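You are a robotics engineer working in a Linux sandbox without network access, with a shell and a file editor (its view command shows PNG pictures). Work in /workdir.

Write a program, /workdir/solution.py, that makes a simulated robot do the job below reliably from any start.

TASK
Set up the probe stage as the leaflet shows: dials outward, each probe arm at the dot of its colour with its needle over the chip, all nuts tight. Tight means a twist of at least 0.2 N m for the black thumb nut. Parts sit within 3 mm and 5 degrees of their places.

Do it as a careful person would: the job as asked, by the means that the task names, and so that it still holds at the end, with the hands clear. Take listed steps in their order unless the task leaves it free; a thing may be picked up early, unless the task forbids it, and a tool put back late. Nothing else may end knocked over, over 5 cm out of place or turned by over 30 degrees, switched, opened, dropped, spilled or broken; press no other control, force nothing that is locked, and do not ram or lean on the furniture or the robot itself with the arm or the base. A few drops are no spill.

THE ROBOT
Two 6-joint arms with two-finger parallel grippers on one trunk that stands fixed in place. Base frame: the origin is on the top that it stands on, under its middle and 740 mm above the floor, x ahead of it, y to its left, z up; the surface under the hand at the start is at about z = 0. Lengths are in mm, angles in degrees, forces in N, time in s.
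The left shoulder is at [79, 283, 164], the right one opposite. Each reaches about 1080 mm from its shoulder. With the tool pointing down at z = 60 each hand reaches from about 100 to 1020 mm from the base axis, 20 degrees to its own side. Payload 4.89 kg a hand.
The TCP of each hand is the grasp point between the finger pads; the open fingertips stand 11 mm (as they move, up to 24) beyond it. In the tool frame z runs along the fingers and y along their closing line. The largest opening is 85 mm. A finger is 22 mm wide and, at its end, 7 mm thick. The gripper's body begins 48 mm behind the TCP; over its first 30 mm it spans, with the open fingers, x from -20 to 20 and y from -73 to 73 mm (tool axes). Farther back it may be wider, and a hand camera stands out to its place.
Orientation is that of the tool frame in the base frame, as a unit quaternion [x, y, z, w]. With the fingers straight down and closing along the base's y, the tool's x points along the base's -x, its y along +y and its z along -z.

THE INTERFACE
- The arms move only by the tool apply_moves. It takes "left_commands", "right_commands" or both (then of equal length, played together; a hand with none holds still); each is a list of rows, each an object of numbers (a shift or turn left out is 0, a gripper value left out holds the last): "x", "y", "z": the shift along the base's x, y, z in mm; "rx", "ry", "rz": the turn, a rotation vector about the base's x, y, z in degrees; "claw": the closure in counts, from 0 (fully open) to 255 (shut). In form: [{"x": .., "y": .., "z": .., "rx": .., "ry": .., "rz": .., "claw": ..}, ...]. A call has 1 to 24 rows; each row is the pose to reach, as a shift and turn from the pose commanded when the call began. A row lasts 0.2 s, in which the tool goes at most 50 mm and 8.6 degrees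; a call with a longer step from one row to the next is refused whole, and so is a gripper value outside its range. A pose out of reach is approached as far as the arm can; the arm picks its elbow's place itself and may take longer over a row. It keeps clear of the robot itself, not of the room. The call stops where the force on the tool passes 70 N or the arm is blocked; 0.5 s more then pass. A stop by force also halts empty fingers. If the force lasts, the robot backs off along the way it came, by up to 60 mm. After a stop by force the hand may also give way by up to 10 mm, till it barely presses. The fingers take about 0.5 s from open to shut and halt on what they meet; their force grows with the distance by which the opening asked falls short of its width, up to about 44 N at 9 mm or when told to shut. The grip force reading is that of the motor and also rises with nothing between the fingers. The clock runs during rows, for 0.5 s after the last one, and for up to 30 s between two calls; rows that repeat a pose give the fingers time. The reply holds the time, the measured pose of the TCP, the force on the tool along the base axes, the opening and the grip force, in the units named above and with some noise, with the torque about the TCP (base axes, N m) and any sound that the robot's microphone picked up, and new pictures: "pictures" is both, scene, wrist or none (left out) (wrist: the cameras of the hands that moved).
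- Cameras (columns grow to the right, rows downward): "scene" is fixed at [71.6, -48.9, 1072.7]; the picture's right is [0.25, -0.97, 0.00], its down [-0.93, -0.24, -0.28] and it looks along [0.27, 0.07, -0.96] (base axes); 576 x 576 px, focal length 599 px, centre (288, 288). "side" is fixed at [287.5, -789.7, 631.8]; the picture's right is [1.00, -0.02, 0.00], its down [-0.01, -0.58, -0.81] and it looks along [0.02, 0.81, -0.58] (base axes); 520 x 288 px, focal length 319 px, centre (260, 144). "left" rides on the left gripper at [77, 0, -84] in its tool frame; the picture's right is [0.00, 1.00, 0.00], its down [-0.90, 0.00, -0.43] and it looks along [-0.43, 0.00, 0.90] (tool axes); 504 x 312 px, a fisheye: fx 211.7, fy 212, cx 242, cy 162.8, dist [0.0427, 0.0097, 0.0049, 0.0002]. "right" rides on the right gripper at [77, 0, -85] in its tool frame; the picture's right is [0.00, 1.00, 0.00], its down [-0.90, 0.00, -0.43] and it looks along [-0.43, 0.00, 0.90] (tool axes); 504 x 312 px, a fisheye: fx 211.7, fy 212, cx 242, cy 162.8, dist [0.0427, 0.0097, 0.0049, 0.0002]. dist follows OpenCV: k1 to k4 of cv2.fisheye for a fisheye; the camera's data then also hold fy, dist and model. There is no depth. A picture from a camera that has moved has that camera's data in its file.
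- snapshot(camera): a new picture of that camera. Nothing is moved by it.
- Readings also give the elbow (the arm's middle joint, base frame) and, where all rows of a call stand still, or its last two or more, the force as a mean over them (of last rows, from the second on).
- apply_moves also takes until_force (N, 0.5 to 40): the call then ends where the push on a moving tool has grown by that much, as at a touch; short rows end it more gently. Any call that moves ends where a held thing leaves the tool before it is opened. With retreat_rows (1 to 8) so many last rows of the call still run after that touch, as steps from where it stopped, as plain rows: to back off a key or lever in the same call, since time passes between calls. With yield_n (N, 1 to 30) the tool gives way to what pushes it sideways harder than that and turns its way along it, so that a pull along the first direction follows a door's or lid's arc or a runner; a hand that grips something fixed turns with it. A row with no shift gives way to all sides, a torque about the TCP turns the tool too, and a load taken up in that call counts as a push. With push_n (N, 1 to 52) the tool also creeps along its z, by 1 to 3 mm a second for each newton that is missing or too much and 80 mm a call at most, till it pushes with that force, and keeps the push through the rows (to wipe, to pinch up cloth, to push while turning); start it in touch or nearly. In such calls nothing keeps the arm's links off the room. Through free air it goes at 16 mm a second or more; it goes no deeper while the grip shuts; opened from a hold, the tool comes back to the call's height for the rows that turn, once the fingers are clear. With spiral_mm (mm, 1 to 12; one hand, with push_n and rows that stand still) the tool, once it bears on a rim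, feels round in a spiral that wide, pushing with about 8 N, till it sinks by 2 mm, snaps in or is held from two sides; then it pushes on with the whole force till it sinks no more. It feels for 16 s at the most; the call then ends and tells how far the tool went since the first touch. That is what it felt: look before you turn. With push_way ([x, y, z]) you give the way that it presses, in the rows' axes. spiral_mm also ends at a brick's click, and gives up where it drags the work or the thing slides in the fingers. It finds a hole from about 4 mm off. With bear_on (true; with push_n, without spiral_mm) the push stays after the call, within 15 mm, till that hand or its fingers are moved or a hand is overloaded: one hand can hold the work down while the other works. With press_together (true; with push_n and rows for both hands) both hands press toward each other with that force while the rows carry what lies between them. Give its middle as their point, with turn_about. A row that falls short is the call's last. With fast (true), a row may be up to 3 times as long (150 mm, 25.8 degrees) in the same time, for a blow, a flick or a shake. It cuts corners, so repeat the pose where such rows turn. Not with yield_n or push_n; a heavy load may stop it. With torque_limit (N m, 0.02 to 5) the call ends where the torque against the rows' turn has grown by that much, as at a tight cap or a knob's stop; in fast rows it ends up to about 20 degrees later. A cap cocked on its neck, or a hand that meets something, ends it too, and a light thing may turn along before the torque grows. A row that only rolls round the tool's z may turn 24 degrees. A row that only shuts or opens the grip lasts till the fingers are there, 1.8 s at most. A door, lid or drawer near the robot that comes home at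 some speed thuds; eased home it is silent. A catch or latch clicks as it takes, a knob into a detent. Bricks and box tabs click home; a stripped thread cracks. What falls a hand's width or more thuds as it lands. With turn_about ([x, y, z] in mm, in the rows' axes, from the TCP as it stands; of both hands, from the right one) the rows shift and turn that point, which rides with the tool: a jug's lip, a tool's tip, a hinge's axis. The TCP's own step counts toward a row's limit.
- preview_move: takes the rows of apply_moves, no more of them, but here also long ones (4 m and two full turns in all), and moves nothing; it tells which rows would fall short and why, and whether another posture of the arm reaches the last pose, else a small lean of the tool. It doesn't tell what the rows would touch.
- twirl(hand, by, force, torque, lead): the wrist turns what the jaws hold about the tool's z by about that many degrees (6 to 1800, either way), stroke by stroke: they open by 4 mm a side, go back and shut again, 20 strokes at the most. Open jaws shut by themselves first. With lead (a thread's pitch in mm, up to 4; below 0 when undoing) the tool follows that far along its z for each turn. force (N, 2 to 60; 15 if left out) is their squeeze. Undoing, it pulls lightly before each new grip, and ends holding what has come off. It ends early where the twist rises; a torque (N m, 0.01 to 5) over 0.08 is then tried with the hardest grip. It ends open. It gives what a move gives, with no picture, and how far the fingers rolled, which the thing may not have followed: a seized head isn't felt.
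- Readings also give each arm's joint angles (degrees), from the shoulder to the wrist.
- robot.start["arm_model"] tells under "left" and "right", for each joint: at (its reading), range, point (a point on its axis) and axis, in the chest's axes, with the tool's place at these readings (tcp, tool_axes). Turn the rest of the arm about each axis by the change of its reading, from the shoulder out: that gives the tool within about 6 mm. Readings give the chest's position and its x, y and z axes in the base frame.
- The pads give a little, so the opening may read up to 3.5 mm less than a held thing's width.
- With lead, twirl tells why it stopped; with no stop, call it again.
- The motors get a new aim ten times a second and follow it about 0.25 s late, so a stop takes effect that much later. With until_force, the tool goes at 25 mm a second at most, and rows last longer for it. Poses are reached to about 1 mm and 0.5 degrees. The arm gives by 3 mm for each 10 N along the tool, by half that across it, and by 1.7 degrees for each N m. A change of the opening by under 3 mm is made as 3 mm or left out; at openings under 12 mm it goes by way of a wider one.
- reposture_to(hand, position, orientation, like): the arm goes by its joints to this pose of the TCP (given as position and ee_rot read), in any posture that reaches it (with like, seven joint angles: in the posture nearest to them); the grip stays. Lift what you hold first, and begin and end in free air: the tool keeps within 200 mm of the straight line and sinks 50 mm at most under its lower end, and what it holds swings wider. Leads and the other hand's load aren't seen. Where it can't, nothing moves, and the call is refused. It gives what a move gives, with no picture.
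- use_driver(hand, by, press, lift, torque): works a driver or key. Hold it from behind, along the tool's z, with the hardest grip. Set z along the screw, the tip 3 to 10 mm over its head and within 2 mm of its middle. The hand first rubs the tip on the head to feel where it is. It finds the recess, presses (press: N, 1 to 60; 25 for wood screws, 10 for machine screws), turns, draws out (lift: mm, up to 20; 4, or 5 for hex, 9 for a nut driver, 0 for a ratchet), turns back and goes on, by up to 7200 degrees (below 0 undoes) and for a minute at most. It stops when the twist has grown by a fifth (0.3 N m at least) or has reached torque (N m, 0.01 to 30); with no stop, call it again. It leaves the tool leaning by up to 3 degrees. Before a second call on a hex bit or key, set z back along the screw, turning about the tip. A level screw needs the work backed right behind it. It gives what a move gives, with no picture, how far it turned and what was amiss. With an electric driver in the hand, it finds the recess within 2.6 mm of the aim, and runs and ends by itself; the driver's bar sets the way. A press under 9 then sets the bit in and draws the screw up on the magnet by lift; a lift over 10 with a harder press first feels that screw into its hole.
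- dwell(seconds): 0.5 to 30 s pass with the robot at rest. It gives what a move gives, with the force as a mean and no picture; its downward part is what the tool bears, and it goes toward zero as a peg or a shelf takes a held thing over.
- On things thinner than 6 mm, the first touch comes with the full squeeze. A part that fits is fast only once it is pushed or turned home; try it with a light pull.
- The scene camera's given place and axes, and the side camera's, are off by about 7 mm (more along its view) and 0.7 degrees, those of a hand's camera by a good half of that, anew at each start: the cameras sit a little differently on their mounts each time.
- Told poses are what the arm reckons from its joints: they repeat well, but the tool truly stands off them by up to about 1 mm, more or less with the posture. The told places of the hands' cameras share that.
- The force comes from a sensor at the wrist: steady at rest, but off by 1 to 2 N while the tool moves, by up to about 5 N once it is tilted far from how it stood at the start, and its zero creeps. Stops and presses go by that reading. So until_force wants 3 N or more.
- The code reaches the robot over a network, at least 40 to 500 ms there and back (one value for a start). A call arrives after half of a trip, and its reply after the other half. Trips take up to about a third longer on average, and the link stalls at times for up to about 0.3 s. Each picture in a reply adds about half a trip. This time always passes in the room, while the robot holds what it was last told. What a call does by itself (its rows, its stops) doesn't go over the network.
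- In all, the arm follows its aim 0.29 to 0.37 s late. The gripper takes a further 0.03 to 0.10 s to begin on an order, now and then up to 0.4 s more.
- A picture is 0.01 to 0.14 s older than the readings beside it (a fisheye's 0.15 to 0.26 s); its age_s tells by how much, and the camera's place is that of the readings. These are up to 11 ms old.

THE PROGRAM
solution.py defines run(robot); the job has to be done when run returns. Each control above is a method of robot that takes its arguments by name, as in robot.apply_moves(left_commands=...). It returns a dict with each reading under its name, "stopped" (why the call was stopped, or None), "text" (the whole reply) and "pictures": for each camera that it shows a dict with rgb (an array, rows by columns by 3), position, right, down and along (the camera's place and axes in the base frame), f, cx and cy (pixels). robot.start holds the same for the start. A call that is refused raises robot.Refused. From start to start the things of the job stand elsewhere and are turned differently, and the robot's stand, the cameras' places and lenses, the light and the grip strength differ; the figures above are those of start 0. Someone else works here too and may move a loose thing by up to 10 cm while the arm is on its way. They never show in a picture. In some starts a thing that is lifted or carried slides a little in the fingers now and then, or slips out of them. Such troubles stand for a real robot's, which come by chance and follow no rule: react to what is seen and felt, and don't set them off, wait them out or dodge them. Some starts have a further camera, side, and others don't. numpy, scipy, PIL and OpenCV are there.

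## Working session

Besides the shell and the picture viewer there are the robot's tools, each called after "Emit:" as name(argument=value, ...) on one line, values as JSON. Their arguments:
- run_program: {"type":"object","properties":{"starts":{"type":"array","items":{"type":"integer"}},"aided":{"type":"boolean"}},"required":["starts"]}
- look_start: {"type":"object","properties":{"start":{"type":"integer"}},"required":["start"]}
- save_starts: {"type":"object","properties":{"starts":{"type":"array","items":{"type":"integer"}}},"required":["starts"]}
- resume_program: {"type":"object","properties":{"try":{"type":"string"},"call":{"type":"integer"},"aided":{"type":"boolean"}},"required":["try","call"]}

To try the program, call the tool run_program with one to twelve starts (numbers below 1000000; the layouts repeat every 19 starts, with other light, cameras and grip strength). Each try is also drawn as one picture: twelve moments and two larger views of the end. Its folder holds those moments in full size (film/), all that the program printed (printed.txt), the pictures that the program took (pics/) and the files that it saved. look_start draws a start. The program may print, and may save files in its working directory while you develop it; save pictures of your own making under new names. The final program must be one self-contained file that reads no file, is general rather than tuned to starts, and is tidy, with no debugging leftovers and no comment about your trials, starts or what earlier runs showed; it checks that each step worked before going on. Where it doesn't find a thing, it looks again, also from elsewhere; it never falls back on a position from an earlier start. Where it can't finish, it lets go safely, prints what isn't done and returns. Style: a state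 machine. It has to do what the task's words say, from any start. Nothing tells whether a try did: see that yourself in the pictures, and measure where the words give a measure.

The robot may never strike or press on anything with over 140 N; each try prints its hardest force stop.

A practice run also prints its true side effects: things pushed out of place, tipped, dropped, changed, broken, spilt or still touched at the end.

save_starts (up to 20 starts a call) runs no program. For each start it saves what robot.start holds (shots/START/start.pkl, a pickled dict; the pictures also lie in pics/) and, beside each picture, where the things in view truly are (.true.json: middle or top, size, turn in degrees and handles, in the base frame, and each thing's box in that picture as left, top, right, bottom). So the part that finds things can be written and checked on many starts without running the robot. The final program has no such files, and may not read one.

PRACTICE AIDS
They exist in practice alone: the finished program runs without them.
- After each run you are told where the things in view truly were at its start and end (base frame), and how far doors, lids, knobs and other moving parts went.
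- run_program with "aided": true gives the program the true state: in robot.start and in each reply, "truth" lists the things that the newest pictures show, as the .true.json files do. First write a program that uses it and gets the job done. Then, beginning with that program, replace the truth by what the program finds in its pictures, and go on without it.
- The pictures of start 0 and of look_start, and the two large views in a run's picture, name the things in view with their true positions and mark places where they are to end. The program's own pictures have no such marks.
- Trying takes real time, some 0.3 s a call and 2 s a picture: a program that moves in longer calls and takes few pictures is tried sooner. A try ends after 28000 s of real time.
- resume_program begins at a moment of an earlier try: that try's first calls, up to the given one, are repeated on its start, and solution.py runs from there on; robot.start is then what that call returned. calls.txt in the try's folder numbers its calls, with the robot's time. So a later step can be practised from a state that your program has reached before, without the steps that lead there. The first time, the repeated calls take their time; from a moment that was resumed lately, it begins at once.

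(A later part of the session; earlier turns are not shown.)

```bash
cd /workdir; cat dev/src/46_search.py
```

```text
# --------------------------------------------------------------------------------------
# Finding the parts: colour evidence leads to rough poses, and the edges make them exact
# --------------------------------------------------------------------------------------

def ramp(value, no, yes):
    return np.clip((value - no) / (yes - no), 0, 1)


class Ground:
    """The height of whatever the parts can lie on."""

    CORNER, SPACING, SHAPE = np.array([-200.0, -800.0]), 2.0, (800, 480)

    def __init__(self, solids):
        self.heights = np.zeros(self.SHAPE, np.float32)
        outlines = []
        for T, half, is_round in zip(solids.frames, solids.halves, solids.rounds):
            section = circle(np.zeros(3), 1, 16) if is_round else np.array(rectangle(-1, 1, -1, 1, 0))
            outlines.append(apply(T, np.vstack([section + Z, section - Z]) * half))
        for corners in sorted(outlines, key=lambda c: c[:, 2].max()):
            cv2.fillConvexPoly(self.heights, cv2.convexHull(self.cells(corners).astype(np.int32)), corners[:, 2].max())

    def cells(self, points):
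        return np.clip(np.rint((points[..., :2] - self.CORNER) / self.SPACING), 0, np.array(self.SHAPE[::-1]) - 1)

    def under(self, points):
        cells = self.cells(points).astype(int)
        return self.heights[cells[..., 1], cells[..., 0]]


class View:
    """A picture with, for each pixel, how well it fits each colour and how far the eye is free."""

    COARSE = 3

    def __init__(self, picture, stage):
        self.picture, self.eye = picture, picture.eye[:3, 3]
        width, height = picture.size
        pixels = level_grid(0, width, 0, height, 0, self.COARSE)[..., :2] + (self.COARSE - 1) / 2
        rays = picture.rays(pixels).reshape(-1, 3)
        plate, board = (solids.at(stage).depths(self.eye, rays) for solids in (PLATE, BOARD))
        robot = np.minimum((picture.hand.grown(1.5) + MAST).depths(self.eye, rays),
                           sphere_depths(picture.spheres, self.eye, rays))
        robot[~picture.inside(pixels, 1).ravel()] = 0
        self.free = np.minimum(robot, np.minimum(plate, board) + 8).reshape(pixels.shape[:2])
        on_plate, on_board = (cv2.resize(mask.reshape(pixels.shape[:2]).astype(np.uint8), (width, height),
                                         interpolation=cv2.INTER_NEAREST) > 0
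                              for mask in (plate < robot, board < np.minimum(plate, robot)))
        self.layers = self.colour_layers(picture.image, on_plate, on_board)

    @staticmethod
    def colour_layers(image, on_plate, on_board):
        """Scores from -1 to 1; the board's pink serves as the white balance."""
        logs = np.log(cv2.GaussianBlur(image, (0, 0), 0.5) + 6)
        red, blue, light = logs[..., 0] - logs[..., 1], logs[..., 2] - logs[..., 1], image.max(axis=2)
        reference = on_board & (light > 90) & (light < 245)
        if reference.sum() > 2000:
            red = red - np.clip(np.median(red[reference]) - 0.11, -0.08, 0.08)
            blue = blue - np.clip(np.median(blue[reference]) - 0.01, -0.08, 0.08)
        around = cv2.blur(cv2.morphologyEx(light, cv2.MORPH_CLOSE, np.ones((61, 61))), (15, 15))
        black = np.maximum(ramp(light / (around + 1), 0.7, 0.42), ramp(light, 65, 40))
        pale = ramp(red, 0.075, 0.025) * ramp(red, -0.3, -0.17) * ramp(np.abs(blue - 0.05), 0.3, 0.15)
        if on_plate.sum() > 500:
            plate = np.median(light[on_plate])
            black = np.where(on_plate, np.minimum(black, ramp(light / plate, 1.0, 0.6)), black)
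            pale = np.where(on_plate, pale * ramp(light / plate, 1.0, 1.5), pale)
        layers = {RED: ramp(red, 0.35, 0.7) * ramp(blue, -0.7, -0.4),
                  BLUE: ramp(blue, 0.27, 0.5),
                  YELLOW: ramp(blue, -0.15, -0.45) * ramp(red, -0.35, -0.15) * ramp(red, 0.8, 0.5),
                  GREEN: ramp(red, -0.25, -0.5) * ramp(blue, -0.1, -0.3)}
        vivid = np.max(list(layers.values()), axis=0)
        layers[BLACK] = black * (1 - vivid * ramp(light, 35, 70))
        layers[PALE] = pale * (1 - ramp(light / (around + 1), 0.55, 0.35)) * ramp(light, 45, 75)
        return np.stack([2 * layers[colour] - 1 for colour in sorted(layers)], axis=-1).astype(np.float16)

    def evidence(self, points, colours):
        """For each point its colour's score there, and whether it can be seen."""
        local = (points - self.eye.astype(np.float32)) @ self.picture.eye[:3, :3].astype(np.float32)
        pixels = np.clip(np.rint(self.picture.pixels(local)), 0, self.picture.size - 1).astype(int)
        column, row = pixels[..., 0], pixels[..., 1]
        seen = np.linalg.norm(local, axis=-1) < self.free[row // self.COARSE, column // self.COARSE]
        return self.layers[row, column, colours] * seen, seen

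    def weight(self, point):
        return min(1.0, 170 / np.linalg.norm(self.eye - point)) ** 1.5


def best_views(views, point, count=4):
    """The nearest views that show a place, from directions that differ."""
    patch = np.vstack([circle(point, 12, 4), point])
    rest = [(v.weight(point) * v.evidence(patch, PALE)[1].mean() ** 2, v) for v in views]
    chosen = []
    while len(chosen) < count and rest:
        merit, view = max(rest, key=lambda item: item[0])
        if merit < 0.08:
            break
        chosen.append(view)
        rest = [(m * (0.5 if angle(v.eye - point, view.eye - point) < 20 else 1), v) for m, v in rest if v is not view]
    return chosen


def likeness(kind, views, places, turns):
    """For many poses of a part's centre: the colour evidence, and its share of what could be seen."""
    points, normals, colours, weights = kind.skin
    evidence, seen = np.zeros((2, len(places)))
    for view in views:
        sight = (np.einsum("ni,nij->nj", view.eye - places, turns) @ kind.SIGHTS.T).argmax(axis=1)
        world = places[:, None].astype(np.float32) + points[sight] @ turns.transpose(0, 2, 1).astype(np.float32)
        score, visible = view.evidence(world, colours[sight])
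        mirroring = (colours[sight] == PALE) & (np.einsum("nmj,nj->nm", normals[sight], turns[:, 2]) < 0.5)
        weight = view.weight(places[0]) * weights[sight]
        evidence += weight * (score * ~mirroring).mean(axis=1)
        seen += weight * (visible & ~mirroring).mean(axis=1)
    return evidence / sum(v.weight(places[0]) for v in views), evidence / (seen + 1e-3)


def resting_turn(up):
    """A rotation that puts this axis of a part upward."""
    return np.eye(3) if up[2] > 0.5 else turn(X, 180) if up[2] < -0.5 else turn(np.cross(up, Z), 90)


def rough_poses(kind, views, ground, point, radius):
    """Evolves poses on the ground round a place; returns the best of the kinds of pose that differ."""
    random = np.random.default_rng(0)
    count = int(np.clip(radius ** 2 * 3, 1000, 4000))
    grid = spread(count, 3)
    places = point + np.insert(radius * (2 * grid[:, :2] - 1), 2, 0, axis=1)
    ways = np.array([resting_turn(up) for up in kind.ups])[np.maximum(np.arange(count) % (len(kind.ups) + 2) - 2, 0)]
    leans = random.normal(0, 22, (count, 3)) * [1, 1, 0] * (random.random((count, 1)) < 0.3)
    turns = Rotation.from_rotvec(leans, degrees=True) * Rotation.from_rotvec(2 * np.pi * grid[:, 2:] * Z)
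    turns, lifts = turns.as_matrix() @ ways, np.zeros(count)
    for step in (1.0, 0.8, 0.6, 0.45, 0.3, 0.2, 0.15, 0.0):
        feet = (kind.feet - kind.centre) @ turns.transpose(0, 2, 1)
        places[:, 2] = (ground.under(places[:, None] + feet) - feet[..., 2]).max(axis=1) + lifts
        off_level = np.degrees(np.arccos(np.clip((turns[:, 2] @ kind.ups.T).max(axis=1), -1, 1)))
        scores = likeness(kind, views, places, turns)[0] - 0.001 * np.minimum(off_level, 25) - 0.004 * np.abs(lifts)
        axes = turns[:, :, 2:] if kind.is_round else turns
        leaders, left = [], scores.copy()
        while len(leaders) < (10 if step > 0.5 else 6) and left.max() > -9:
            leaders.append(left.argmax())
            alike = np.einsum("nij,ij->nj", axes, axes[leaders[-1]]).min(axis=1) > 0.8
            left[alike & (np.linalg.norm(places - places[leaders[-1]], axis=1) < 14)] = -9
        if step == 0:
            return [(scores[i], pose(places[i] - turns[i] @ kind.centre, turns[i])) for i in leaders]
        parents = np.tile(leaders, 45)
        size = step * random.random((len(parents), 1)) * (np.arange(len(parents)) >= len(leaders))[:, None]
        tilting, lifting = random.random((2, len(parents), 1)) < [[[0.5]], [[0.15]]]
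        spins = random.normal(0, 1, (len(parents), 3)) * size * (22 * Z + (28 if kind.is_round else 14) * tilting * (X + Y))
        places = places[parents] + random.normal(0, 7, (len(parents), 3)) * size
        turns = Rotation.from_rotvec(spins, degrees=True).as_matrix() @ turns[parents]
        lifts = np.clip(lifts[parents] + (random.normal(0, 12, size.shape) * size * lifting)[:, 0], -8, 35)


def needle_evidence(picture, ends):
    """The length in pixels of the thin line that a picture shows between these ends."""
    a, b = picture.project(ends)
    length = np.linalg.norm(b - a)
    if length < 6 or not picture.shows(ends, margin=6).all():
        return 0.0
    across = unit(b - a)[::-1] * [1, -1]
    shares, offsets, slants = np.meshgrid(np.linspace(0.25, 0.95, 12), np.arange(-1, 1.1, 0.5), np.arange(-1.5, 1.6, 0.75))
    points = a + shares[..., None] * (b - a) + (offsets + slants * shares)[..., None] * across
    middle = picture.sample(points)
    left, right = (picture.sample(points + side * across) - middle for side in (2, -2))
    ridge = np.linalg.norm(np.median(np.clip(left, np.minimum(right, 0), np.maximum(right, 0)), axis=1), axis=-1)
    return length * float(ramp(ridge.max(), 1.5, 6))


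class Sighting:
    """A part's pose, how well the views confirm it, and its lead over other readings of them."""

    def __init__(self, kind, T, support=1.0, share=1.0, merit=0.0):
        self.kind, self.pose, self.support, self.share, self.merit = kind, T, support, share, merit
        self.lead = np.inf

    @property
    def is_plausible(self):
        return self.support > 0.4 and self.share > 0.15 and self.support + 0.5 * self.share > 0.66

    @property
    def centre(self):
        return apply(self.pose, self.kind.centre)

    @property
    def solids(self):
        return self.kind.solids.at(self.pose)

    def overlaps(self, other):
        return bool(other.solids.distance(apply(self.pose, self.kind.cloud)).min() < -3.5)

    def resembles(self, other):
        axes = [2] if self.kind.is_round else [0, 2]
        return (np.linalg.norm(self.centre - other.centre) < 8
                and all(angle(self.pose[:3, i], other.pose[:3, i]) < 30 for i in axes))


class Search:
    """The search for one part in a few views."""

    LOOSE, SNUG = (3, 3, 3, 8, 8, 10), (1.5, 1.5, 1.5, 5, 5, 5)

    def __init__(self, kind, views, ground, others):
        self.kind, self.views, self.ground, self.others = kind, views, ground, others

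    def gap(self, T):
        """How far the part would float above the ground."""
        feet = apply(T, self.kind.feet)
        return float((feet[:, 2] - self.ground.under(feet)).min())

    def sharpen(self, T, spreads, reaches=(4, 3, 2, 1.5, 1.5), axes=None):
        """Fits the edges; the spreads are along and about the given or the base axes, at the part's centre."""
        kind, pictures = self.kind, [view.picture for view in self.views]
        middle = pose(apply(T, kind.centre), axes)
        relative = inverse(middle) @ T
        x, support, length = fit_edges(pictures, kind, lambda x, p: (p.eye, nudged(middle, x) @ relative),
                                       spreads, reaches, self.others.near(middle[:3, 3], 120))
        T = nudged(middle, x) @ relative
        centre = apply(T, kind.centre)
        evidence, share = (float(v[0]) for v in likeness(kind, self.views, centre[None], T[None, :3, :3]))
        scale = sum(p.focal[0] / np.linalg.norm(p.eye[:3, 3] - centre) for p in pictures)
        merit = (support - 0.35) * length + 60 * scale * evidence + 10 * (T[2, 2] > 0.8)
        merit -= 3 * np.clip(abs(self.gap(T)) - 3, 0, 6)
        if kind.needle is not None:
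            merit += 2 * sum(needle_evidence(p, apply(T, kind.needle)) for p in pictures)
        return Sighting(kind, T, support, share, merit)

    def level_off(self, sighting):
        """Lays a part flat on the ground where that fits the pictures about as well."""
        kind, T = self.kind, sighting.pose
        ups = kind.ups @ T[:3, :3].T
        if kind.is_round:
            ups[-1] = unit(Z - T[2, 2] * T[:3, 2])
        up = ups[ups[:, 2].argmax()]
        if angle(up, Z) > (9 if kind.is_round else 5):
            return sighting
        R = turn(np.cross(up, Z), angle(up, Z)) @ T[:3, :3]
        T = pose(sighting.centre - R @ kind.centre, R)
        flat = self.sharpen(T, (2, 2, 2, 0.1, 0.1, 4), (2, 1.5, 1.5))
        return flat if flat.support > sighting.support - 0.03 else sighting

    def shaken(self, sighting):
        """The best of the fits that start a little off a sighting."""
        for axis, side in itertools.product(range(4), (1, -1)):
            middle = pose(sighting.centre)
            step = np.zeros(6)
            if axis < 2:
                step[3:] = 10 * side * sighting.pose[:3, np.argsort(np.abs(sighting.pose[2, :3]))[axis]]
            else:
                step[:3] = 4.5 * side * (unit(self.views[0].eye - sighting.centre), Z)[axis - 2]
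            trial = self.sharpen(nudged(middle, step) @ inverse(middle) @ sighting.pose, self.LOOSE, (3, 2.5, 2, 1.5))
            sighting = max(sighting, trial, key=lambda s: s.merit)
        return sighting

    def among_twins(self, sightings):
        """The best of the sightings and of its twins, with its lead over those that differ from it."""
        best = self.shaken(max(sightings, key=lambda s: s.merit))
        sightings = sightings + [best]
        sightings += [self.sharpen(best.pose @ twin, self.SNUG, (3, 2, 1.5, 1.5)) for twin in self.kind.twins]
        first, best = best, max(sightings, key=lambda s: s.merit)
        if best is not first:
            best = self.shaken(best)
        lead = best.merit - max((s.merit for s in sightings if not s.resembles(best)), default=0.0)
        best = self.level_off(best)
        best.lead = lead
        if self.kind is CARRIER:
            best.pose = max((best.pose @ pose(R=turn(Z, quarter)) for quarter in range(0, 360, 90)), key=self.chip_pattern)
        return best

    def chip_pattern(self, T):
        """How much redder the chip is on its yellow squares than on its blue ones."""
        cells = apply(T, CHIP_SQUARES)
        return sum(v.weight(cells[0]) * v.picture.shows(cells).all()
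                   * (v.picture.sample(v.picture.project(cells))[:, 0] @ [1, 1, 1, -1, -1, -1]) for v in self.views)

    def around(self, point, radius, hints=()):
        """The best sighting round a place, or None; the hints are poses worth trying."""
        if not self.views:
            return None
        guesses = rough_poses(self.kind, self.views, self.ground, point, radius)
        poses = [T for score, T in guesses[:4] if score > max(0.03, 0.6 * guesses[0][0])] + list(hints)
        sightings = [self.sharpen(T, self.LOOSE) for T in poses]
        if not any(s.support > 0.27 and s.share > 0 for s in sightings):
            return None
        best = self.among_twins(sightings)
        return best if best.is_plausible else None


def top_view(views, grid, colours):
    """For a grid of points: how far the views agree on one of these colours there."""
    total, weights = np.zeros((2, *grid.shape[:-1]))
    for view in views:
        rays = view.eye - grid
        distance = np.linalg.norm(rays, axis=-1)
        weight = (rays[..., 2] / distance * np.minimum(1, 200 / distance)) ** 2
        scores, seen = zip(*(view.evidence(grid.astype(np.float32), colour) for colour in colours))
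        total += weight * (np.max(scores, axis=0) + seen[0])
        weights += 2 * weight * seen[0]
    return total / (weights + 0.02)


def likely_places(kind, views, ground, area):
    """The places where a patch of this part's colours and size stands out, the plainest first."""
    spacing = 3.0
    colours, height, size = kind.patch
    grid = level_grid(*area, 0, spacing)
    grid[..., 2] = np.minimum(ground.under(grid), PLATE_TOP) + height
    agreement = top_view(views, grid, colours)
    inner, outer = (cv2.GaussianBlur(agreement, (0, 0), share * size / spacing) for share in (0.5, 1.6))
    contrast = inner - outer
    peaks = (contrast == ndimage.maximum_filter(contrast, 11)) & (contrast > 0.1)
    return grid[peaks][np.argsort(-contrast[peaks])]
```

```bash
cd /workdir; cat dev/src/50_motion.py dev/src/55_planning.py
```

```text
# --------------------------------------------------------------------------------------
# Moving the arms
# --------------------------------------------------------------------------------------

class Setback(Exception):
    """A step that did not work out and that may be tried anew."""


class NoWay(Setback):
    """A pose that the hand cannot get to."""


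def claw_for(opening):
    return int(round(np.clip(255 * (1 - opening / FULL_OPENING), 0, 255)))


def steps(A, B, length=45.0, degrees=8.0):
    """Poses along the straight way from A to B, without A."""
    d = difference(A, B)
    count = max(1, math.ceil(np.linalg.norm(d[:3]) / length), math.ceil(np.linalg.norm(d[3:]) / degrees))
    return [between(A, B, (i + 1) / count) for i in range(count)]


def backed(T, distance):
    """The tool pose drawn back along the fingers."""
    return T @ pose((0, 0, -distance))


def lean_and_yaw(T):
    """Splits an orientation into a yaw with the fingers down and a lean that follows it."""
    lean = unit(np.cross(-Z, T[:3, 2])) * angle(-Z, T[:3, 2])
    return lean, heading(turn_by(-lean) @ -T[:3, 0])


def sphere_gap(a, b):
    """The smallest gap between two sets of spheres (x, y, z, radius)."""
    distances = np.linalg.norm(a[:, None, :3] - b[None, :, :3], axis=2)
    return float((distances - a[:, 3:] - b[:, 3]).min())


class Posture:
    """An arm's joint angles at a tool pose, and spheres that enclose it."""

    COUNTS = (2, 5, 4, 10, 4, 11, 4, 4, 4)
    SHOULDER, TRUNK, FOREARM = sum(COUNTS[:3]), sum(COUNTS[:4]), sum(COUNTS[:6])
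    HAND = np.array([[0, 0, -112, 42], [0, 30, -66, 30], [0, -30, -66, 30], [0, 0, -25, 32], [0, 0, 8, 20],
                     [80, 0, -99, 35], [50, 0, -122, 22]], float)

    def __init__(self, T, joints, links):
        self.joints = joints
        self.links = np.vstack([np.column_stack([a + np.outer(np.arange(count) / (count - 1), b - a), [radius] * count])
                                for (a, b, radius), count in zip(links, self.COUNTS)])
        self.hand = np.column_stack([apply(T, self.HAND[:, :3]), self.HAND[:, 3]])
        self.spheres = np.vstack([self.links, self.hand])
        self.own_gap = sphere_gap(self.spheres[self.FOREARM:], self.links[:self.TRUNK])

    def gap(self, other):
        return sphere_gap(self.spheres, other.spheres)


class Arm:
    """One arm with its gripper and camera."""

    LEAST_OWN_GAP, AMPLE_OWN_GAP = 32.0, 58.0
    LEAST_GAP, AMPLE_GAP = 14.0, 45.0
    MOST_BEND = 158.0
    PARK_FACINGS = (25, 55, 85, 115, 0)
    LEVELS = (95, 120, 150, 210, 280, 360, 440)

    def __init__(self, cell, hand):
        self.cell, self.hand = cell, hand
        start = cell.readings
        self.linkage = Linkage(hand, start["arm_model"][hand], np.array(start["chest position"], float))
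        self.mount, self.stage = np.zeros(6), None
        parks = [self.park_pose(SIDE[hand] * facing) for facing in self.PARK_FACINGS]
        self.parks = [(T, self.posture(T)) for T in parks]

    @property
    def other(self):
        return self.cell.arms[OTHER[self.hand]]

    @property
    def pose(self):
        return pose(self.reading("position"), Rotation.from_quat(self.reading("ee_rot")).as_matrix())

    @property
    def opening(self):
        return float(self.reading("opening"))

    def reading(self, name):
        return self.cell.readings[f"{self.hand}_{name}"]

    def park_pose(self, facing):
        place = self.linkage.base * [1, 1, 0] + turn(Z, facing) @ [370, self.linkage.offsets[2], 370]
        return tool_pose(place, facing)

    def posture(self, T):
        solved = self.linkage.solve(T)
        return solved and Posture(T, *solved)

    def fits(self, T, margin=3.0):
        """The posture at a tool pose if that is in reach, and the arm clear of itself and the room."""
        posture = self.posture(T)
        if (not posture or not self.linkage.within_range(posture.joints, margin)
                or posture.joints[2] > self.MOST_BEND or not 25 < posture.joints[4] < 155
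                or posture.own_gap < self.LEAST_OWN_GAP - 3 + min(margin, 3)
                or sphere_gap(posture.hand, posture.links[Posture.TRUNK:Posture.FOREARM - 3]) < 0):
            return None
        moving = posture.links[Posture.SHOULDER:]
        return posture if (self.cell.room.distance(moving[:, :3]) - moving[:, 3]).min() > self.LEAST_GAP else None

    def cramp(self, poses, margin=3.0):
        """By how many mm the arm lacks ample room at these poses; infinite where it cannot take them."""
        postures = [self.fits(T, margin) for T in poses]
        if not all(postures):
            return np.inf
        gap = max(min(p.gap(parked) for p in postures) for _, parked in self.other.parks)
        if gap < self.LEAST_GAP:
            return np.inf
        return max(self.AMPLE_OWN_GAP - min(p.own_gap for p in postures), 0) + max(self.AMPLE_GAP - gap, 0) / 2

    def sweeps(self, A, B):
        """Ways from A to B: straight, round the arm's base and wide round it, with each way of turning the wrist."""
        base = self.linkage.base * [1, 1, 0]
        (lean_a, yaw_a), (lean_b, yaw_b) = lean_and_yaw(A), lean_and_yaw(B)
        a, b = A[:3, 3] - base, B[:3, 3] - base
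        swing = wrap(heading(b) - SIDE[self.hand] * 20) - wrap(heading(a) - SIDE[self.hand] * 20)
        rolls = [self.posture(T).joints[5] for T in (A, B)]
        spin = wrap(yaw_b - yaw_a)
        spin += 360 * round((swing + SIDE[self.hand] * (rolls[1] - rolls[0]) - spin) / 360)
        for curved, bulge in ((False, 0), (True, 0), (True, 110)):
            length = np.linalg.norm(b - a) * (1 + 0.6 * curved * abs(swing) / 180) + 3 * bulge
            count = max(1, math.ceil(length / 45), math.ceil(math.hypot(spin, *(lean_b - lean_a)) / 8))
            way = []
            for share in np.arange(1, count + 1) / count:
                place = a + share * (b - a)
                if curved:
                    place = turn(Z, share * swing) @ (a + share * (turn(Z, -swing) @ b - a))
                    place += bulge * math.sin(np.pi * share) * unit(place * [1, 1, 0])
                R = turn_by(lean_a + share * (lean_b - lean_a)) @ turn(Z, yaw_a + share * spin) @ FINGERS_DOWN
                way.append(pose(base + place, R))
            yield way

    def is_free(self, way, start, other, gaps, points, solids, clearance):
        """Tells whether the arm can follow these poses with these gaps, and the hand's points clear of the solids."""
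        last = self.posture(start)
        for T in way:
            posture = self.fits(T, margin=0.5)
            if (not posture or np.abs(posture.joints - last.joints).max() > 45
                    or posture.own_gap < gaps[0] or posture.gap(other) < gaps[1]
                    or not solids.clears(apply(T, points), clearance)):
                return False
            last = posture
        return True

    def routes(self, goal, other, load=None):
        """Ways up, across and down to the goal, the roomy and low ones first."""
        start, ends = self.pose, (self.posture(self.pose), self.posture(goal))
        points = TRAVEL_POINTS if load is None else np.vstack([TRAVEL_POINTS, load])
        lowest = max(start[2, 3], goal[2, 3])
        levels = [None, lowest] + [level for level in self.LEVELS if level > lowest + 10]
        ample = (min(self.AMPLE_OWN_GAP, *(end.own_gap - 2 for end in ends)),
                 min(self.AMPLE_GAP, *(end.gap(other) - 2 for end in ends)))
        for gaps, level in itertools.product((ample, (0, min(self.LEAST_GAP, ample[1]))), levels):
            A, B = (T if level is None else shifted(T, (level - T[2, 3]) * Z) for T in (start, goal))
            rise = steps(start, A, 35) if A[2, 3] > start[2, 3] + 0.5 else []
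            sink = steps(B, goal, 35) if B[2, 3] > goal[2, 3] + 0.5 else []
            if all(self.is_free(way, T, other, gaps, BODY_POINTS, self.cell.furniture, 2)
                   for way, T in ((rise, start), (sink, B))):
                for way in self.sweeps(A, B):
                    if self.is_free(way, A, other, gaps, points, self.cell.skyline, 6):
                        yield rise + way + sink
                        break

    def rows(self, way, opening=None):
        start, rows, last = self.pose, [], np.zeros(3)
        for T in way:
            vector = turn_vector(T[:3, :3] @ start[:3, :3].T)
            last = min(vector, vector - 360 * unit(vector), key=lambda v: np.linalg.norm(v - last))
            rows.append(dict(zip(("x", "y", "z", "rx", "ry", "rz"), np.r_[T[:3, 3] - start[:3, 3], last].tolist())))
            if opening is not None:
                rows[-1]["claw"] = claw_for(opening)
        return {f"{self.hand}_commands": rows}

    def allows(self, way):
        """Asks the robot whether it would follow these poses."""
        picked = sorted(set(np.linspace(0, len(way) - 1, 24).round().astype(int)))
        try:
            return "fall short" not in self.cell.robot.preview_move(**self.rows([way[i] for i in picked]))["text"]
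        except self.cell.robot.Refused:
            return False

    def follow(self, way, opening=None, **options):
        """Runs through the poses; returns why the arm was stopped, or None."""
        while way:
            way = steps(self.pose, way[0], 48.0, 8.4) + way[1:]
            count = 24 if len(way) > 48 or len(way) <= 24 else (len(way) + 1) // 2
            stopped = self.cell.call("apply_moves", **self.rows(way[:count], opening), **options)
            if stopped:
                return stopped
            if np.linalg.norm(self.pose[:3, 3] - way[:count][-1][:3, 3]) > 12:
                return "the hand fell short of its aim"
            way = way[count:]
        return None

    def move(self, way, opening=None, **options):
        """Like follow, for moves that nothing should stop."""
        stopped = self.follow(way, opening, **options)
        if stopped:
            raise Setback(stopped)

    def set_opening(self, opening):
        return self.cell.call("apply_moves", **{f"{self.hand}_commands": [{"claw": claw_for(opening)}]})

    def travel(self, goal, load=None, opening=None, then=()):
        """Goes to a pose through free air; the other arm makes room for it and for the poses to come."""
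        way = self.clear_way(goal, load, then) or (self.withdraw(load) and self.clear_way(goal, load, then))
        if not way:
            raise NoWay(f"no free way for the {self.hand} hand")
        self.move(way + way[-1:], opening)

    def clear_way(self, goal, load, then):
        other, postures = self.other, [self.posture(T) for T in (goal, *then)]
        if not all(postures):
            return None
        here = other.pose
        places = [(min(p.gap(there) for p in postures), np.linalg.norm(T - here), T, there)
                  for T, there in [(here, other.posture(here))] + other.parks]
        places.sort(key=lambda place: (-min(place[0], self.AMPLE_GAP), place[1]))
        for gap, _, place, there in places[:4]:
            routes = self.routes(goal, there, load)
            first = next(routes, None) if gap > self.LEAST_GAP - 2 else None
            if first is None or (np.linalg.norm(place - other.pose) > 5 and not other.go_aside(place)):
                continue
            return next((way for way in itertools.islice(itertools.chain([first], routes), 4)
                         if self.allows(way + list(then))), None)
        return None

    def go_aside(self, place, load=None):
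        routes = self.routes(place, self.other.posture(self.other.pose), load)
        way = next((way for way in itertools.islice(routes, 4) if self.allows(way)), None)
        if way:
            self.move(way)
        return bool(way)

    def withdraw(self, load=None):
        """Goes to the nearest parking place that it can get to."""
        places = sorted((T for T, _ in self.parks), key=lambda T: np.linalg.norm(T - self.pose))
        return any(self.go_aside(place, load) for place in places[:3])

    def blinds(self, posture):
        """The spheres of both arms that may stand before this arm's camera."""
        return np.vstack([posture.links[:Posture.FOREARM], self.other.posture(self.other.pose).spheres])

    def picture(self):
        data = self.cell.robot.snapshot(camera=self.hand)["pictures"][self.hand]
        return Picture(data, self.pose, self.opening, self.mount, self.blinds(self.posture(self.pose)))

    def viewpoints(self, target, distance, tilts):
        """Tool poses from which the camera sees the target, with what each costs."""
        here = self.pose
        joints = self.posture(here).joints
        patch = target + np.vstack([circle(np.zeros(3), 20, 4), np.zeros(3)])
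        for tilt, yaw in itertools.product(tilts, range(0, 360, 30)):
            sight = turn(Z, yaw) @ turn(Y, -tilt) @ -Z
            T = tool_pose((0, 0, 0), yaw, tilt - 20)
            T = shifted(T, target - distance * sight - apply(T, LENS))
            cramp = self.cramp([T], margin=10.0)
            if cramp > 15 or not self.cell.skyline.clears(apply(T, TRAVEL_POINTS), 8):
                continue
            posture, eye = self.posture(T), apply(T, LENS)
            rays, reach = unit(patch - eye), np.linalg.norm(patch - eye, axis=1) - 12
            own = np.minimum(sphere_depths(posture.links[:Posture.FOREARM], eye, rays), MAST.depths(eye, rays))
            if own[-1] < reach[-1]:
                continue
            blocked = np.mean(sphere_depths(self.blinds(posture), eye, rays) < reach) + 3 * np.mean(own < reach)
            yield (np.linalg.norm(T[:3, 3] - here[:3, 3]) + 3 * np.abs(posture.joints - joints).max()
                   + 8 * abs(tilt - tilts[0]) + 400 * blocked + 20 * cramp), T


BODY_POINTS = (linkage(50.0) + CAMERA_CASE).surface(25.0)
TRAVEL_POINTS = (pads(FULL_OPENING) + pads(0.0) + linkage(FULL_OPENING) + CAMERA_CASE).surface(25.0)


class Cell:
    """The robot with its two arms, at the bench."""

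    def __init__(self, robot):
        self.robot, self.readings, self.bench = robot, robot.start, Bench()
        self.update_room()
        self.arms = {hand: Arm(self, hand) for hand in HANDS}
        self.active = self.arms["left"]

    def update_room(self):
        self.furniture, self.room, self.skyline = self.bench.furniture, self.bench.blanket(38), self.bench.blanket(47)

    def call(self, name, **arguments):
        reply = getattr(self.robot, name)(**arguments)
        self.readings = {**self.readings, **reply}
        return reply["stopped"]

    def view(self, arm):
        self.active = arm
        return View(arm.picture(), self.bench.stage)

    def look_at(self, target, distance, tilts, earlier=(), across=None):
        """A new view of a place, from another side than the earlier ones and at best across an axis; or None."""
        options = []
        for arm in self.arms.values():
            for cost, T in arm.viewpoints(target, distance, tilts):
                sight = unit(apply(T, LENS) - target)
                apart = min((angle(sight, view.eye - target) for view in earlier), default=90)
                cost += 500 * (arm is not self.active) + 25 * max(45 - apart, 0)
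                if across is not None:
                    cost += 1200 * abs(sight @ across)
                if apart > 14:
                    options.append((cost, arm, T))
        for _, arm, T in sorted(options, key=lambda option: option[0])[:5]:
            try:
                arm.travel(T, opening=FULL_OPENING)
            except NoWay:
                continue
            return self.view(arm)
        return None

# --------------------------------------------------------------------------------------
# Planning the grips. A part that lies wrongly is tipped over about the closing line,
# set down and gripped anew, as often as it takes
# --------------------------------------------------------------------------------------

HOVER = 45.0


class Grip:
    """A way to hold a part: the tool's pose in the part's frame and the width between the pads."""

    def __init__(self, T, width, cost):
        self.pose, self.width, self.cost = T, width, cost


def flank_grips(half, is_round):
    """Tool poses in the frame of a gripping zone, with their costs; the pads have to cover enough of it."""
    width, least, ample = 2 * half[1], *((4.0, 8.0) if is_round else (45.0, min(24 * half[2], 280.0)))
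    zone = np.insert((2 * spread(500, 2) - 1) * [half[0], half[2]], 1, 0, axis=1)
    size = 2 * half[2] * (1 if is_round else 2 * half[0])
    for pitch, offset in itertools.product(range(0, 360, 15), (0, -5, 5) if is_round else (0, -11, 11)):
        R = turn(Y, pitch) @ FINGERS_DOWN
        local = (zone - offset * X) @ R
        covers = []
        for depth in np.arange(local[:, 2].min() + 4, local[:, 2].max() + 8, 1.5 if half[2] < 10 else 3.0):
            covers.append(size * np.mean((np.abs(local[:, 0]) < 9.5) & (np.abs(local[:, 2] - depth + 19) < 18)))
            if covers[-1] >= least:
                cost = 25 * max(1 - covers[-1] / ample, 0) + 0.6 * abs(offset)
                for flip in (np.eye(3), turn(Z, 180)):
                    yield pose(offset * X + (depth - fingertip(width)) * R[:, 2], R @ flip), cost
            if covers[-1] >= ample or (len(covers) > 1 and least <= covers[-1] <= covers[-2]):
                break


@functools.lru_cache(maxsize=None)
def all_grips(kind):
    """The grips for a kind of part, their poses, and the corners of their pads in the part's frame."""
    shapes = {half: list(flank_grips(half, kind.is_round)) for half in {half for _, half in kind.flanks}}
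    grips = [Grip(zone @ T, 2 * half[1], cost) for zone, half in kind.flanks for T, cost in shapes[half]]
    tips = [[(x, y * (g.width / 2 + 7.5), fingertip(g.width)) for x in (-11, 11) for y in (-1, 1)] for g in grips]
    poses = np.array([g.pose for g in grips])
    return grips, poses, np.array(tips) @ poses[:, :3, :3].transpose(0, 2, 1) + poses[:, None, :3, 3]


class Planner:
    """Plans how a part gets into one of its seats; with no seats, how it gets out of the way."""

    STEEPEST, STEEPEST_AT_SEAT, MOST_ROLL = 62.0, 17.0, 40.0
    SLACKS = (14.0, 8.0)
    PLACES = [(150, y) for y in (0, 80, -80, 160, -160, 240, -240)] + [(70, 230), (70, -230), (130, 320), (130, -320)]

    def __init__(self, cell, part, seats, banned):
        self.cell, self.kind, self.seats, self.banned = cell, part.kind, seats, banned
        self.obstacles = cell.bench.obstacles(without=part)
        self.others = sum((other.solids for other in cell.bench.loose if other is not part), Solids())
        self.ground = cell.bench.ground(without=part)
        self.finishes, self.rests = {}, {}

    def slack(self, T, grip):
        """How much wider than the part the fingers can open with it at this pose; None if the hand has no room."""
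        tool, with_part = T @ grip.pose, self.obstacles + self.kind.solids.at(T)
        above = [shifted(at, height * Z) for at in (tool, backed(tool, HOVER)) for height in (35, 70)]
        if not (self.obstacles.clears(apply(tool, hand_points(grip.width)[0]), 1.5)
                and all(self.cell.furniture.clears(apply(at, BODY_POINTS), 4) for at in above)):
            return None
        for slack in self.SLACKS:
            pad_points, body_points = hand_points(grip.width + slack)
            if all(self.obstacles.clears(apply(at, pad_points), 1.5) and with_part.clears(apply(at, body_points), 4)
                   for at in (backed(tool, distance) for distance in (0, 14, 30, HOVER))):
                return slack
        return None

    def cramp(self, arm, tool):
        if any(arm is who and np.linalg.norm(difference(tool, T)) < 14 for who, T in self.banned):
            return np.inf
        return arm.cramp([tool, backed(tool, HOVER), shifted(tool, 60 * Z)])

    @staticmethod
    def lean(poses, up, most_roll):
        """For tool poses in the part's frame: how far they lean when this axis is up; infinite if they roll too far."""
        lean = np.degrees(np.arccos(np.clip((-poses[..., :3, 2] * up).sum(axis=-1), -1, 1)))
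        return np.where(np.abs((poses[..., :3, 1] * up).sum(axis=-1)) < math.sin(math.radians(most_roll)), lean, np.inf)

    def next_ups(self, poses, moves):
        """The part's axes that may point up after the first of so many moves, and the steepest lean for it."""
        if moves == 1 and self.seats:
            return [Z], self.STEEPEST_AT_SEAT
        ups = [up for up in self.kind.ups if self.least_moves(up) < moves or not self.seats]
        if self.kind.is_round:
            across = unit(np.cross(poses[..., :3, 1], Z))
            ups = [way for up in ups for way in ([up] if up[2] else [across, -across])]
        return ups, self.STEEPEST

    def grips(self, T, moves):
        """The arms, grips and slacks that can take the part at this pose, the best first."""
        grips, poses, tips = all_grips(self.kind)
        ups, steepest = self.next_ups(poses, moves)
        lean = self.lean(poses, T[2, :3], self.MOST_ROLL)
        next_lean = np.min([self.lean(poses, up, 8) for up in ups], axis=0)
        usable = (lean < self.STEEPEST) & (next_lean < steepest)
        corners = apply(T, tips[usable])
        usable[usable] = (corners[..., 2] > self.ground.under(corners) + 1).all(axis=1)
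        queue, cramps, slacks = [], {}, {}
        for i, arm in itertools.product(np.flatnonzero(usable), self.cell.arms.values()):
            cost = grips[i].cost + 0.3 * math.hypot(lean[i], next_lean[i]) + 20 * abs(poses[i, :3, 1] @ T[2, :3])
            cost += 0.02 * np.linalg.norm(T[:3, 3] - arm.linkage.base) + 2 * (arm is not self.cell.active)
            cost += 0.02 * angle(T[:3, :3] @ -poses[i, :3, 0], T[:3, 3] - arm.linkage.base)
            queue.append((cost, 0, i, arm.hand))
        heapq.heapify(queue)
        while queue and queue[0][0] < np.inf:
            cost, checks, i, hand = heapq.heappop(queue)
            arm, grip = self.cell.arms[hand], grips[i]
            if checks == 0:
                key = hand, grip.pose[:3, :3].round(2).tobytes()
                if key not in cramps:
                    cramps[key] = self.cramp(arm, T @ grip.pose)
                heapq.heappush(queue, (cost + cramps[key], 1, i, hand))
            elif checks == 1:
                slacks[i] = slacks[i] if i in slacks else self.slack(T, grip)
                if slacks[i] is not None:
                    heapq.heappush(queue, (cost + self.SLACKS[0] - slacks[i], 2, i, hand))
            else:
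                yield arm, grip, slacks[i]

    @staticmethod
    def least_moves(up):
        """How many moves it takes at least to seat a part that rests with this axis up."""
        return 1 if up[2] > 0.5 else 2 if abs(up[0]) > 0.5 else 3

    def resting_poses(self, up):
        """Free places on the board for the part, with this axis up."""
        key = tuple(up.round(2))
        if key not in self.rests:
            self.rests[key], body = [], self.kind.pieces[0][0].surface(8.0)
            for place, yaw in itertools.product(self.PLACES, range(0, 360, 30)):
                R = turn(Z, yaw) @ resting_turn(up)
                shift = np.r_[place - (R @ self.kind.centre)[:2], BOARD_TOP - (body @ R[2]).min()]
                T = self.cell.bench.stage @ pose(shift, R)
                feet = apply(T, self.kind.feet)
                if np.all(self.ground.under(feet) == BOARD_TOP) and self.others.clears(feet, 28):
                    self.rests[key].append(T)
        return self.rests[key]

    def targets(self, arm, grip, T, moves):
        """The poses, with their slacks, where the part can go from T so that it is seated in so many moves."""
        def way_from_here(target):
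            return (np.linalg.norm(target[:3, 3] - T[:3, 3])
                    + 1.5 * abs(wrap(lean_and_yaw(target @ grip.pose)[1] - lean_and_yaw(T @ grip.pose)[1])))

        ups, steepest = self.next_ups(grip.pose, moves)
        ups = [up for up in ups if self.lean(grip.pose, up, 10) < steepest + 8]
        targets = [to for up in ups for to in (self.seats if moves == 1 and self.seats else self.resting_poses(up))]
        for target in sorted(targets, key=way_from_here):
            key = target.round(1).tobytes(), moves
            if not self.finishes.get(key, True) or self.cramp(arm, target @ grip.pose) > 12:
                continue
            slack = self.slack(target, grip)
            if slack is None:
                continue
            if key not in self.finishes:
                self.finishes[key] = moves == 1 or self.plan(target, moves - 1) is not None
            if self.finishes[key]:
                yield target, slack

    def plan(self, T, moves):
        """The arm, grip and slack with which the first of so many moves begins, or None."""
        for arm, grip, slack in itertools.islice(self.grips(T, moves), 60):
            if next(self.targets(arm, grip, T, moves), None):
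                return arm, grip, slack
        return None
```

```bash
cd /workdir; cat dev/collect.py dev/mock.py dev/t18.py dev/data.py dev/layouts.py dev/ed.py
```

```text
import pickle, time
np.set_printoptions(precision=1, suppress=True, linewidth=160)
class Cell:
    def __init__(self, robot):
        self.robot, self.readings = robot, robot.start
        self.arms = {hand: Arm(self, hand) for hand in HANDS}
        self.room = MAST + BACK_WALL + leaflet_space(-420, 420) + box((-400, -1200, -100), (1200, 1200, 40))
        self.skyline = MAST + BACK_WALL + leaflet_space(-420, 420) + box((-400, -1200, -100), (1200, 1200, 85))
        self.shots=[]; self.truth={}
    def call(self, name, **arguments):
        reply = getattr(self.robot, name)(**arguments)
        self.readings = {**self.readings, **reply}
        if reply['stopped']: print('stopped',reply['stopped'])
        return reply["stopped"]
    def snap(self, arm, tag):
        o=self.robot.snapshot(camera=arm.hand); d=o['pictures'][arm.hand]
        sp=arm.blinds(arm.posture(arm.pose))
        self.shots.append(dict(tag=tag,hand=arm.hand,data=d,tool=arm.pose,opening=arm.opening,spheres=sp,truth=o.get('truth'),clock=self.readings['clock']))
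        return Picture(d,arm.pose,arm.opening,arm.mount,sp)
    def look_at(self, target, distance, arm, tag, avoid=()):
        options=[(cost+(0 if a is arm else 500),i,a,T) for a in self.arms.values() for i,(cost,T) in enumerate(a.viewpoints(target,distance))
                 if all(angle(apply(T,LENS)-target,p.eye[:3,3]-target)>22 for p in avoid)]
        for cost,_,a,T in sorted(options,key=lambda o:o[0])[:6]:
            try: a.travel(T, opening=FULL_OPENING)
            except Setback as e:
                continue
            return a,self.snap(a,tag)
        print('no view of',target); return arm,None
LOG=[]
def allows(self, way):
    picked = sorted(set(np.linspace(0, len(way) - 1, 24).round().astype(int)))
    try: t=self.cell.robot.preview_move(**self.rows([way[i] for i in picked]))["text"]
    except self.cell.robot.Refused as e: t='fall short REFUSED '+str(e)
    LOG.append(dict(hand=self.hand,start=self.pose,other=self.other.pose,way=[way[i] for i in picked],text=t,opening=self.opening))
    return "fall short" not in t
Arm.allows=allows
Arm.PARK_FACINGS=(25,60,100)
def run(robot):
    t0=time.time(); c=Cell(robot)
    L,R=c.arms['left'],c.arms['right']
    for a in (L,R):
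        if a.pose[2,3]<335: a.follow(steps(a.pose,shifted(a.pose,(340-a.pose[2,3])*Z)))
    L.travel(tool_pose((290,60,300))); p=c.snap(L,'first')
    tr=c.shots[-1]['truth']; st=[t for t in tr if t['name']=='pink kit board'][0]['centre']; S=pose((st[0]-52,st[1],0))
    c.skyline=MAST+BACK_WALL+leaflet_space(-420,420)+box((-400,-1200,-100),(1200,1200,45))+STAGE.solids.at(S)
    pics=[]; 
    for arm in (L,R):
        f=heading(S[:3,3]-arm.linkage.base)+SIDE[arm.hand]*15
        for d,yaw,z in (((0,0),-100,135),((0,0),0,135),((0,0),100,135),((0,SIDE[arm.hand]*110),60,230)):
            arm.travel(tool_pose(S[:3,3]+[*d,z],f+yaw*SIDE[arm.hand])); pics.append(c.snap(arm,'cal'))
        spots=np.array([(x,S[1,3]+SIDE[arm.hand]*y,15.) for y in (90,230,380) for x in ((450,320,180,40) if y!=230 else (40,180,320,450))])
        spots=spots[[ (STAGE.solids.at(S)+MAST).distance(s)[0]>10 and all(np.linalg.norm((s-a.linkage.base)[:2])>110 for a in (L,R)) for s in spots]]
        for s in spots:
            for k in range(2):
                good=[p for p in pics if p.shows(s[None],MAST+STAGE.solids.at(S))[0] and np.linalg.norm(p.eye[:3,3]-s)<400 and angle(p.eye[:3,3]-s,Z)<48]
                if len(good)>=2: break
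                a,p=c.look_at(s,300,arm,'survey',good)
                if p: pics.append(p)
        print(arm.hand,'pictures',len(pics),c.readings['clock'],time.time()-t0)
    things={}
    for s in c.shots:
        for t in s['truth'] or []:
            if t['size'][0]<100 and not any(u['name']==t['name'] and np.linalg.norm(np.subtract(u['centre'],t['centre']))<12 for u in things.values()): things[len(things)]=t
    rng=np.random.default_rng(int(abs(robot.start['left_position'][0])))
    ts=[t for t in things.values() if t['tilt']>4 or rng.random()<.3]
    print(len(things),'things',len(ts),'close-ups')
    arm=R
    for t in sorted(ts,key=lambda t:t['centre'][1]):
        s=np.array(t['centre'],float)
        top=t['foot_top_z'][1]
        c.skyline=MAST+BACK_WALL+leaflet_space(-420,420)+box((-400,-1200,-100),(1200,1200,42))+STAGE.solids.at(S)
        done=False
        for a in (arm,arm.other):
            for yaw in sorted([t['yaw'],t['yaw']+180],key=lambda y:abs(wrap(y-lean_and_yaw(a.pose)[1]))):
                hi,lo=tool_pose((s[0],s[1],150),yaw),tool_pose((s[0],s[1],max(top,30)+45),yaw)
                if not (a.fits(hi) and a.fits(lo)) or c.skyline.distance(apply(lo,TRAVEL_POINTS)).min()<3: continue
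                try: a.travel(hi,opening=50,then=[lo])
                except Setback as e:
                    continue
                c.snap(a,'hi '+t['name']); a.follow(steps(hi,lo)+[lo]); c.snap(a,'lo '+t['name']); a.follow(steps(lo,hi)); arm=a; done=True; break
            if done: break
        if not done:
            arm,p=c.look_at(s,190,arm,'hi '+t['name'])
            if p: arm,p=c.look_at(s,190,arm,'lo '+t['name'],[p])
    pickle.dump(LOG,open('log.pkl','wb')); pickle.dump(c.shots,open('shots.pkl','wb'))
    print('done',len(c.shots),c.readings['clock'],time.time()-t0)
import pickle,glob,sys,time
sys.path.insert(0,'dev')
from layouts import layout
class Mock:
    class Refused(Exception): pass
    def __init__(s,k):
        s.k=k; s.start=pickle.load(open(f'shots/{k}/start.pkl','rb')); s.r={k:v for k,v in s.start.items() if k not in('pictures','arm_model')}; s.n=0; s.previews=0
        s.truth=layout(k)
        if not any('board' in t['name'] for t in s.truth): s.truth.append(dict(name='pink kit board',centre=[325,-10,8],size=[760,320,16]))
    def apply_moves(s,**kw):
        for h in HANDS:
            rows=kw.get(h+'_commands')
            if not rows: continue
            assert len(rows)<=24
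            prev=np.eye(4)
            for r in rows:
                T=pose([r.get(a,0) for a in 'xyz'],turn_by([r.get(a,0) for a in('rx','ry','rz')])); d=difference(prev,T); prev=T
                assert np.linalg.norm(d[:3])<=50 and np.linalg.norm(d[3:])<=(24 if np.hypot(*d[3:5])<.5 and np.linalg.norm(d[:3])<1 else 8.6),d
                if 'claw' in r: s.r[h+'_opening']=85.2*(1-r['claw']/255)
            s.r[h+'_position']=np.array(s.r[h+'_position'])+T[:3,3]
            s.r[h+'_ee_rot']=Rotation.from_matrix(T[:3,:3]@Rotation.from_quat(s.r[h+'_ee_rot']).as_matrix()).as_quat()
            s.r['clock']+=.2*len(rows)+.8
        s.n+=1; return dict(s.r)
    def preview_move(s,**kw): s.previews+=1; return dict(text='every row is in reach')
    def snapshot(s,camera):
        T=pose(s.r[camera+'_position'],Rotation.from_quat(s.r[camera+'_ee_rot']).as_matrix()); d=dict(s.start['pictures'][camera])
        d.update(position=apply(T,LENS),right=T[:3,1],down=T[:3,:3]@[-.903,0,-.429],along=T[:3,:3]@[-.429,0,.903])
        return dict(pictures={camera:d},truth=s.truth,stopped=None)
import pickle,glob,sys,time
for f in sorted(glob.glob('dev/src/[0-5]*.py')): exec(compile(open(f).read(),f,'exec'))
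exec(open('dev/mock.py').read()); np.set_printoptions(precision=1,suppress=True)
m=Mock(0); c=Cell(m); st=pose((273,-10,0)); c.bench.stage=st; c.bench.leaflet=leaflet_space(-250,230); c.update_room()
for k in (CHUCK,CARRIER,POSITIONER,PROBE_ARMS[RED],NUT):
    t0=time.time(); print(k.name,len(all_grips(k)[0]),time.time()-t0)
    z={CHUCK:26,CARRIER:38,POSITIONER:26,NUT:75}.get(k,56)
    base=st@(pose((0,0,z)) if k in(CHUCK,CARRIER) else station_frame(58,z))
    seats=[base@pose(R=turn(Z,a)) for a in (range(0,360,30) if k in(CHUCK,NUT) else [0])]
    for up in k.ups:
        R=turn(Z,40)@resting_turn(up); T=pose((300,-300,8-(k.pieces[0][0].surface(8.)@R.T)[:,2].min()),R)
        part=Sighting(k,T); t0=time.time(); P=Planner(c,part,seats,[]); out=''
        for moves in (1,2,3,4):
            r=P.plan(T,moves)
            if r: break
        while r:
            arm,g,sl=r; tg,s2=next(P.targets(arm,g,T,moves))
            out+=' | %s lean %.0f->%.0f tip %s cost %.0f at %s up %s'%(arm.hand[0],angle((T@g.pose)[:3,2],-Z),angle((tg@g.pose)[:3,2],-Z),apply(g.pose,(0,0,fingertip(g.width))).round(),g.cost,tg[:2,3].round(),tg[2,:3].round())
            T=tg; moves-=1; r=moves and P.plan(T,moves)
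        print('  ',up,'%.1fs'%(time.time()-t0),out)
import pickle,glob,sys,time,os
for f in sorted(glob.glob('dev/src/[01234]*.py')): exec(compile(open(f).read(),f,'exec'))
np.set_printoptions(precision=2, suppress=True, linewidth=170)
sys.path.insert(0,'dev'); from mont import mont
exec(open('dev/geo.py').read().split('return p\n')[1])
def PIC(s,mount):
    p=Picture(s['data'],s['tool'],s['opening'],mount,s['spheres']); p.tag=s['tag']; p.h=s['hand']; p.truth=s['truth']; p.rgb=s['data']['rgb']; return p
def load(d):
    S=pickle.load(open(d+'/shots.pkl','rb'))
    if not os.path.exists(d+'/cal.pkl'):
        T=find_stage(PIC(S[0],np.zeros(6))); M={}; st={}
        for h in HANDS:
            ps=[PIC(s,np.zeros(6)) for s in S if s['tag']=='cal' and s['hand']==h]
            M[h],st[h],sup=calibrate(ps,T); print(d,h,T[:2,3],M[h],st[h][:2,3],round(heading(st[h][:,0]),2),round(sup,2),dot_colours(ps,st[h]))
        pickle.dump((M,st),open(d+'/cal.pkl','wb'))
    M,st=pickle.load(open(d+'/cal.pkl','rb'))
    return [PIC(s,M[s['hand']]) for s in S],st['left']
RUNS=sorted(os.path.dirname(f) for f in glob.glob('runs/0*/shots.pkl') if int(f[5:8])>=7)
KIND={'brass chuck':CHUCK,'chip carrier':CARRIER,'probe positioner':POSITIONER,'black thumb nut':NUT,**{k.name:k for k in PROBE_ARMS.values()}}
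MID={CHUCK:(0,0,8),CARRIER:(0,0,7.5),POSITIONER:(6.5,0,17),NUT:(0,0,7),**{k:(-27,0,4.5) for k in PROBE_ARMS.values()}}
def versus(s,t):
    T=s.pose; return apply(T,MID[s.kind])-t['centre'], (0 if s.kind in(CHUCK,NUT) else wrap(heading(T[:,0])-t['yaw'],90 if s.kind is CARRIER else 360)), angle(T[:3,2],Z)-t['tilt']
import json,glob,pickle,numpy as np
def layout(k):
    out=[]
    for f in sorted(glob.glob(f'shots/{k}/pics/*.true.json')):
        t=json.load(open(f)); t=t if isinstance(t,list) else t['things']
        for x in t:
            if not any(y['name']==x['name'] and y['centre']==x['centre'] for y in out): out.append(x)
    return out
if __name__=='__main__':
  for k in range(19):
    L=layout(k); s=pickle.load(open(f'shots/{k}/start.pkl','rb'))
    sh={'brass chuck':'CH','chip carrier':'CA','probe positioner':'P','black thumb nut':'N','probe stage leaflet':'LF','pink kit board':'B'}
    print(k,len(L),'L',np.round(s['left_position']),'R',np.round(s['right_position']),' '.join(f"{sh.get(x['name'],x['name'][0])}({x['centre'][0]:.0f},{x['centre'][1]:.0f},{x['centre'][2]:.0f},y{x['yaw']:.0f}{',t%d'%x['tilt'] if x['tilt']>2 else ''})" for x in sorted(L,key=lambda x:sh.get(x['name'],'a'))))
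def sub(f,a,b,n=1):
    f='/workdir/dev/src/'+f if '/' not in f else f
    s=open(f).read(); assert a in s,(f,a); open(f,'w').write(s.replace(a,b,n))
def cut(f,a,b,new):
    f='/workdir/dev/src/'+f if '/' not in f else f
    s=open(f).read(); i=s.index(a); j=s.index(b,i) if b else len(s); open(f,'w').write(s[:i]+new+s[j:])
```

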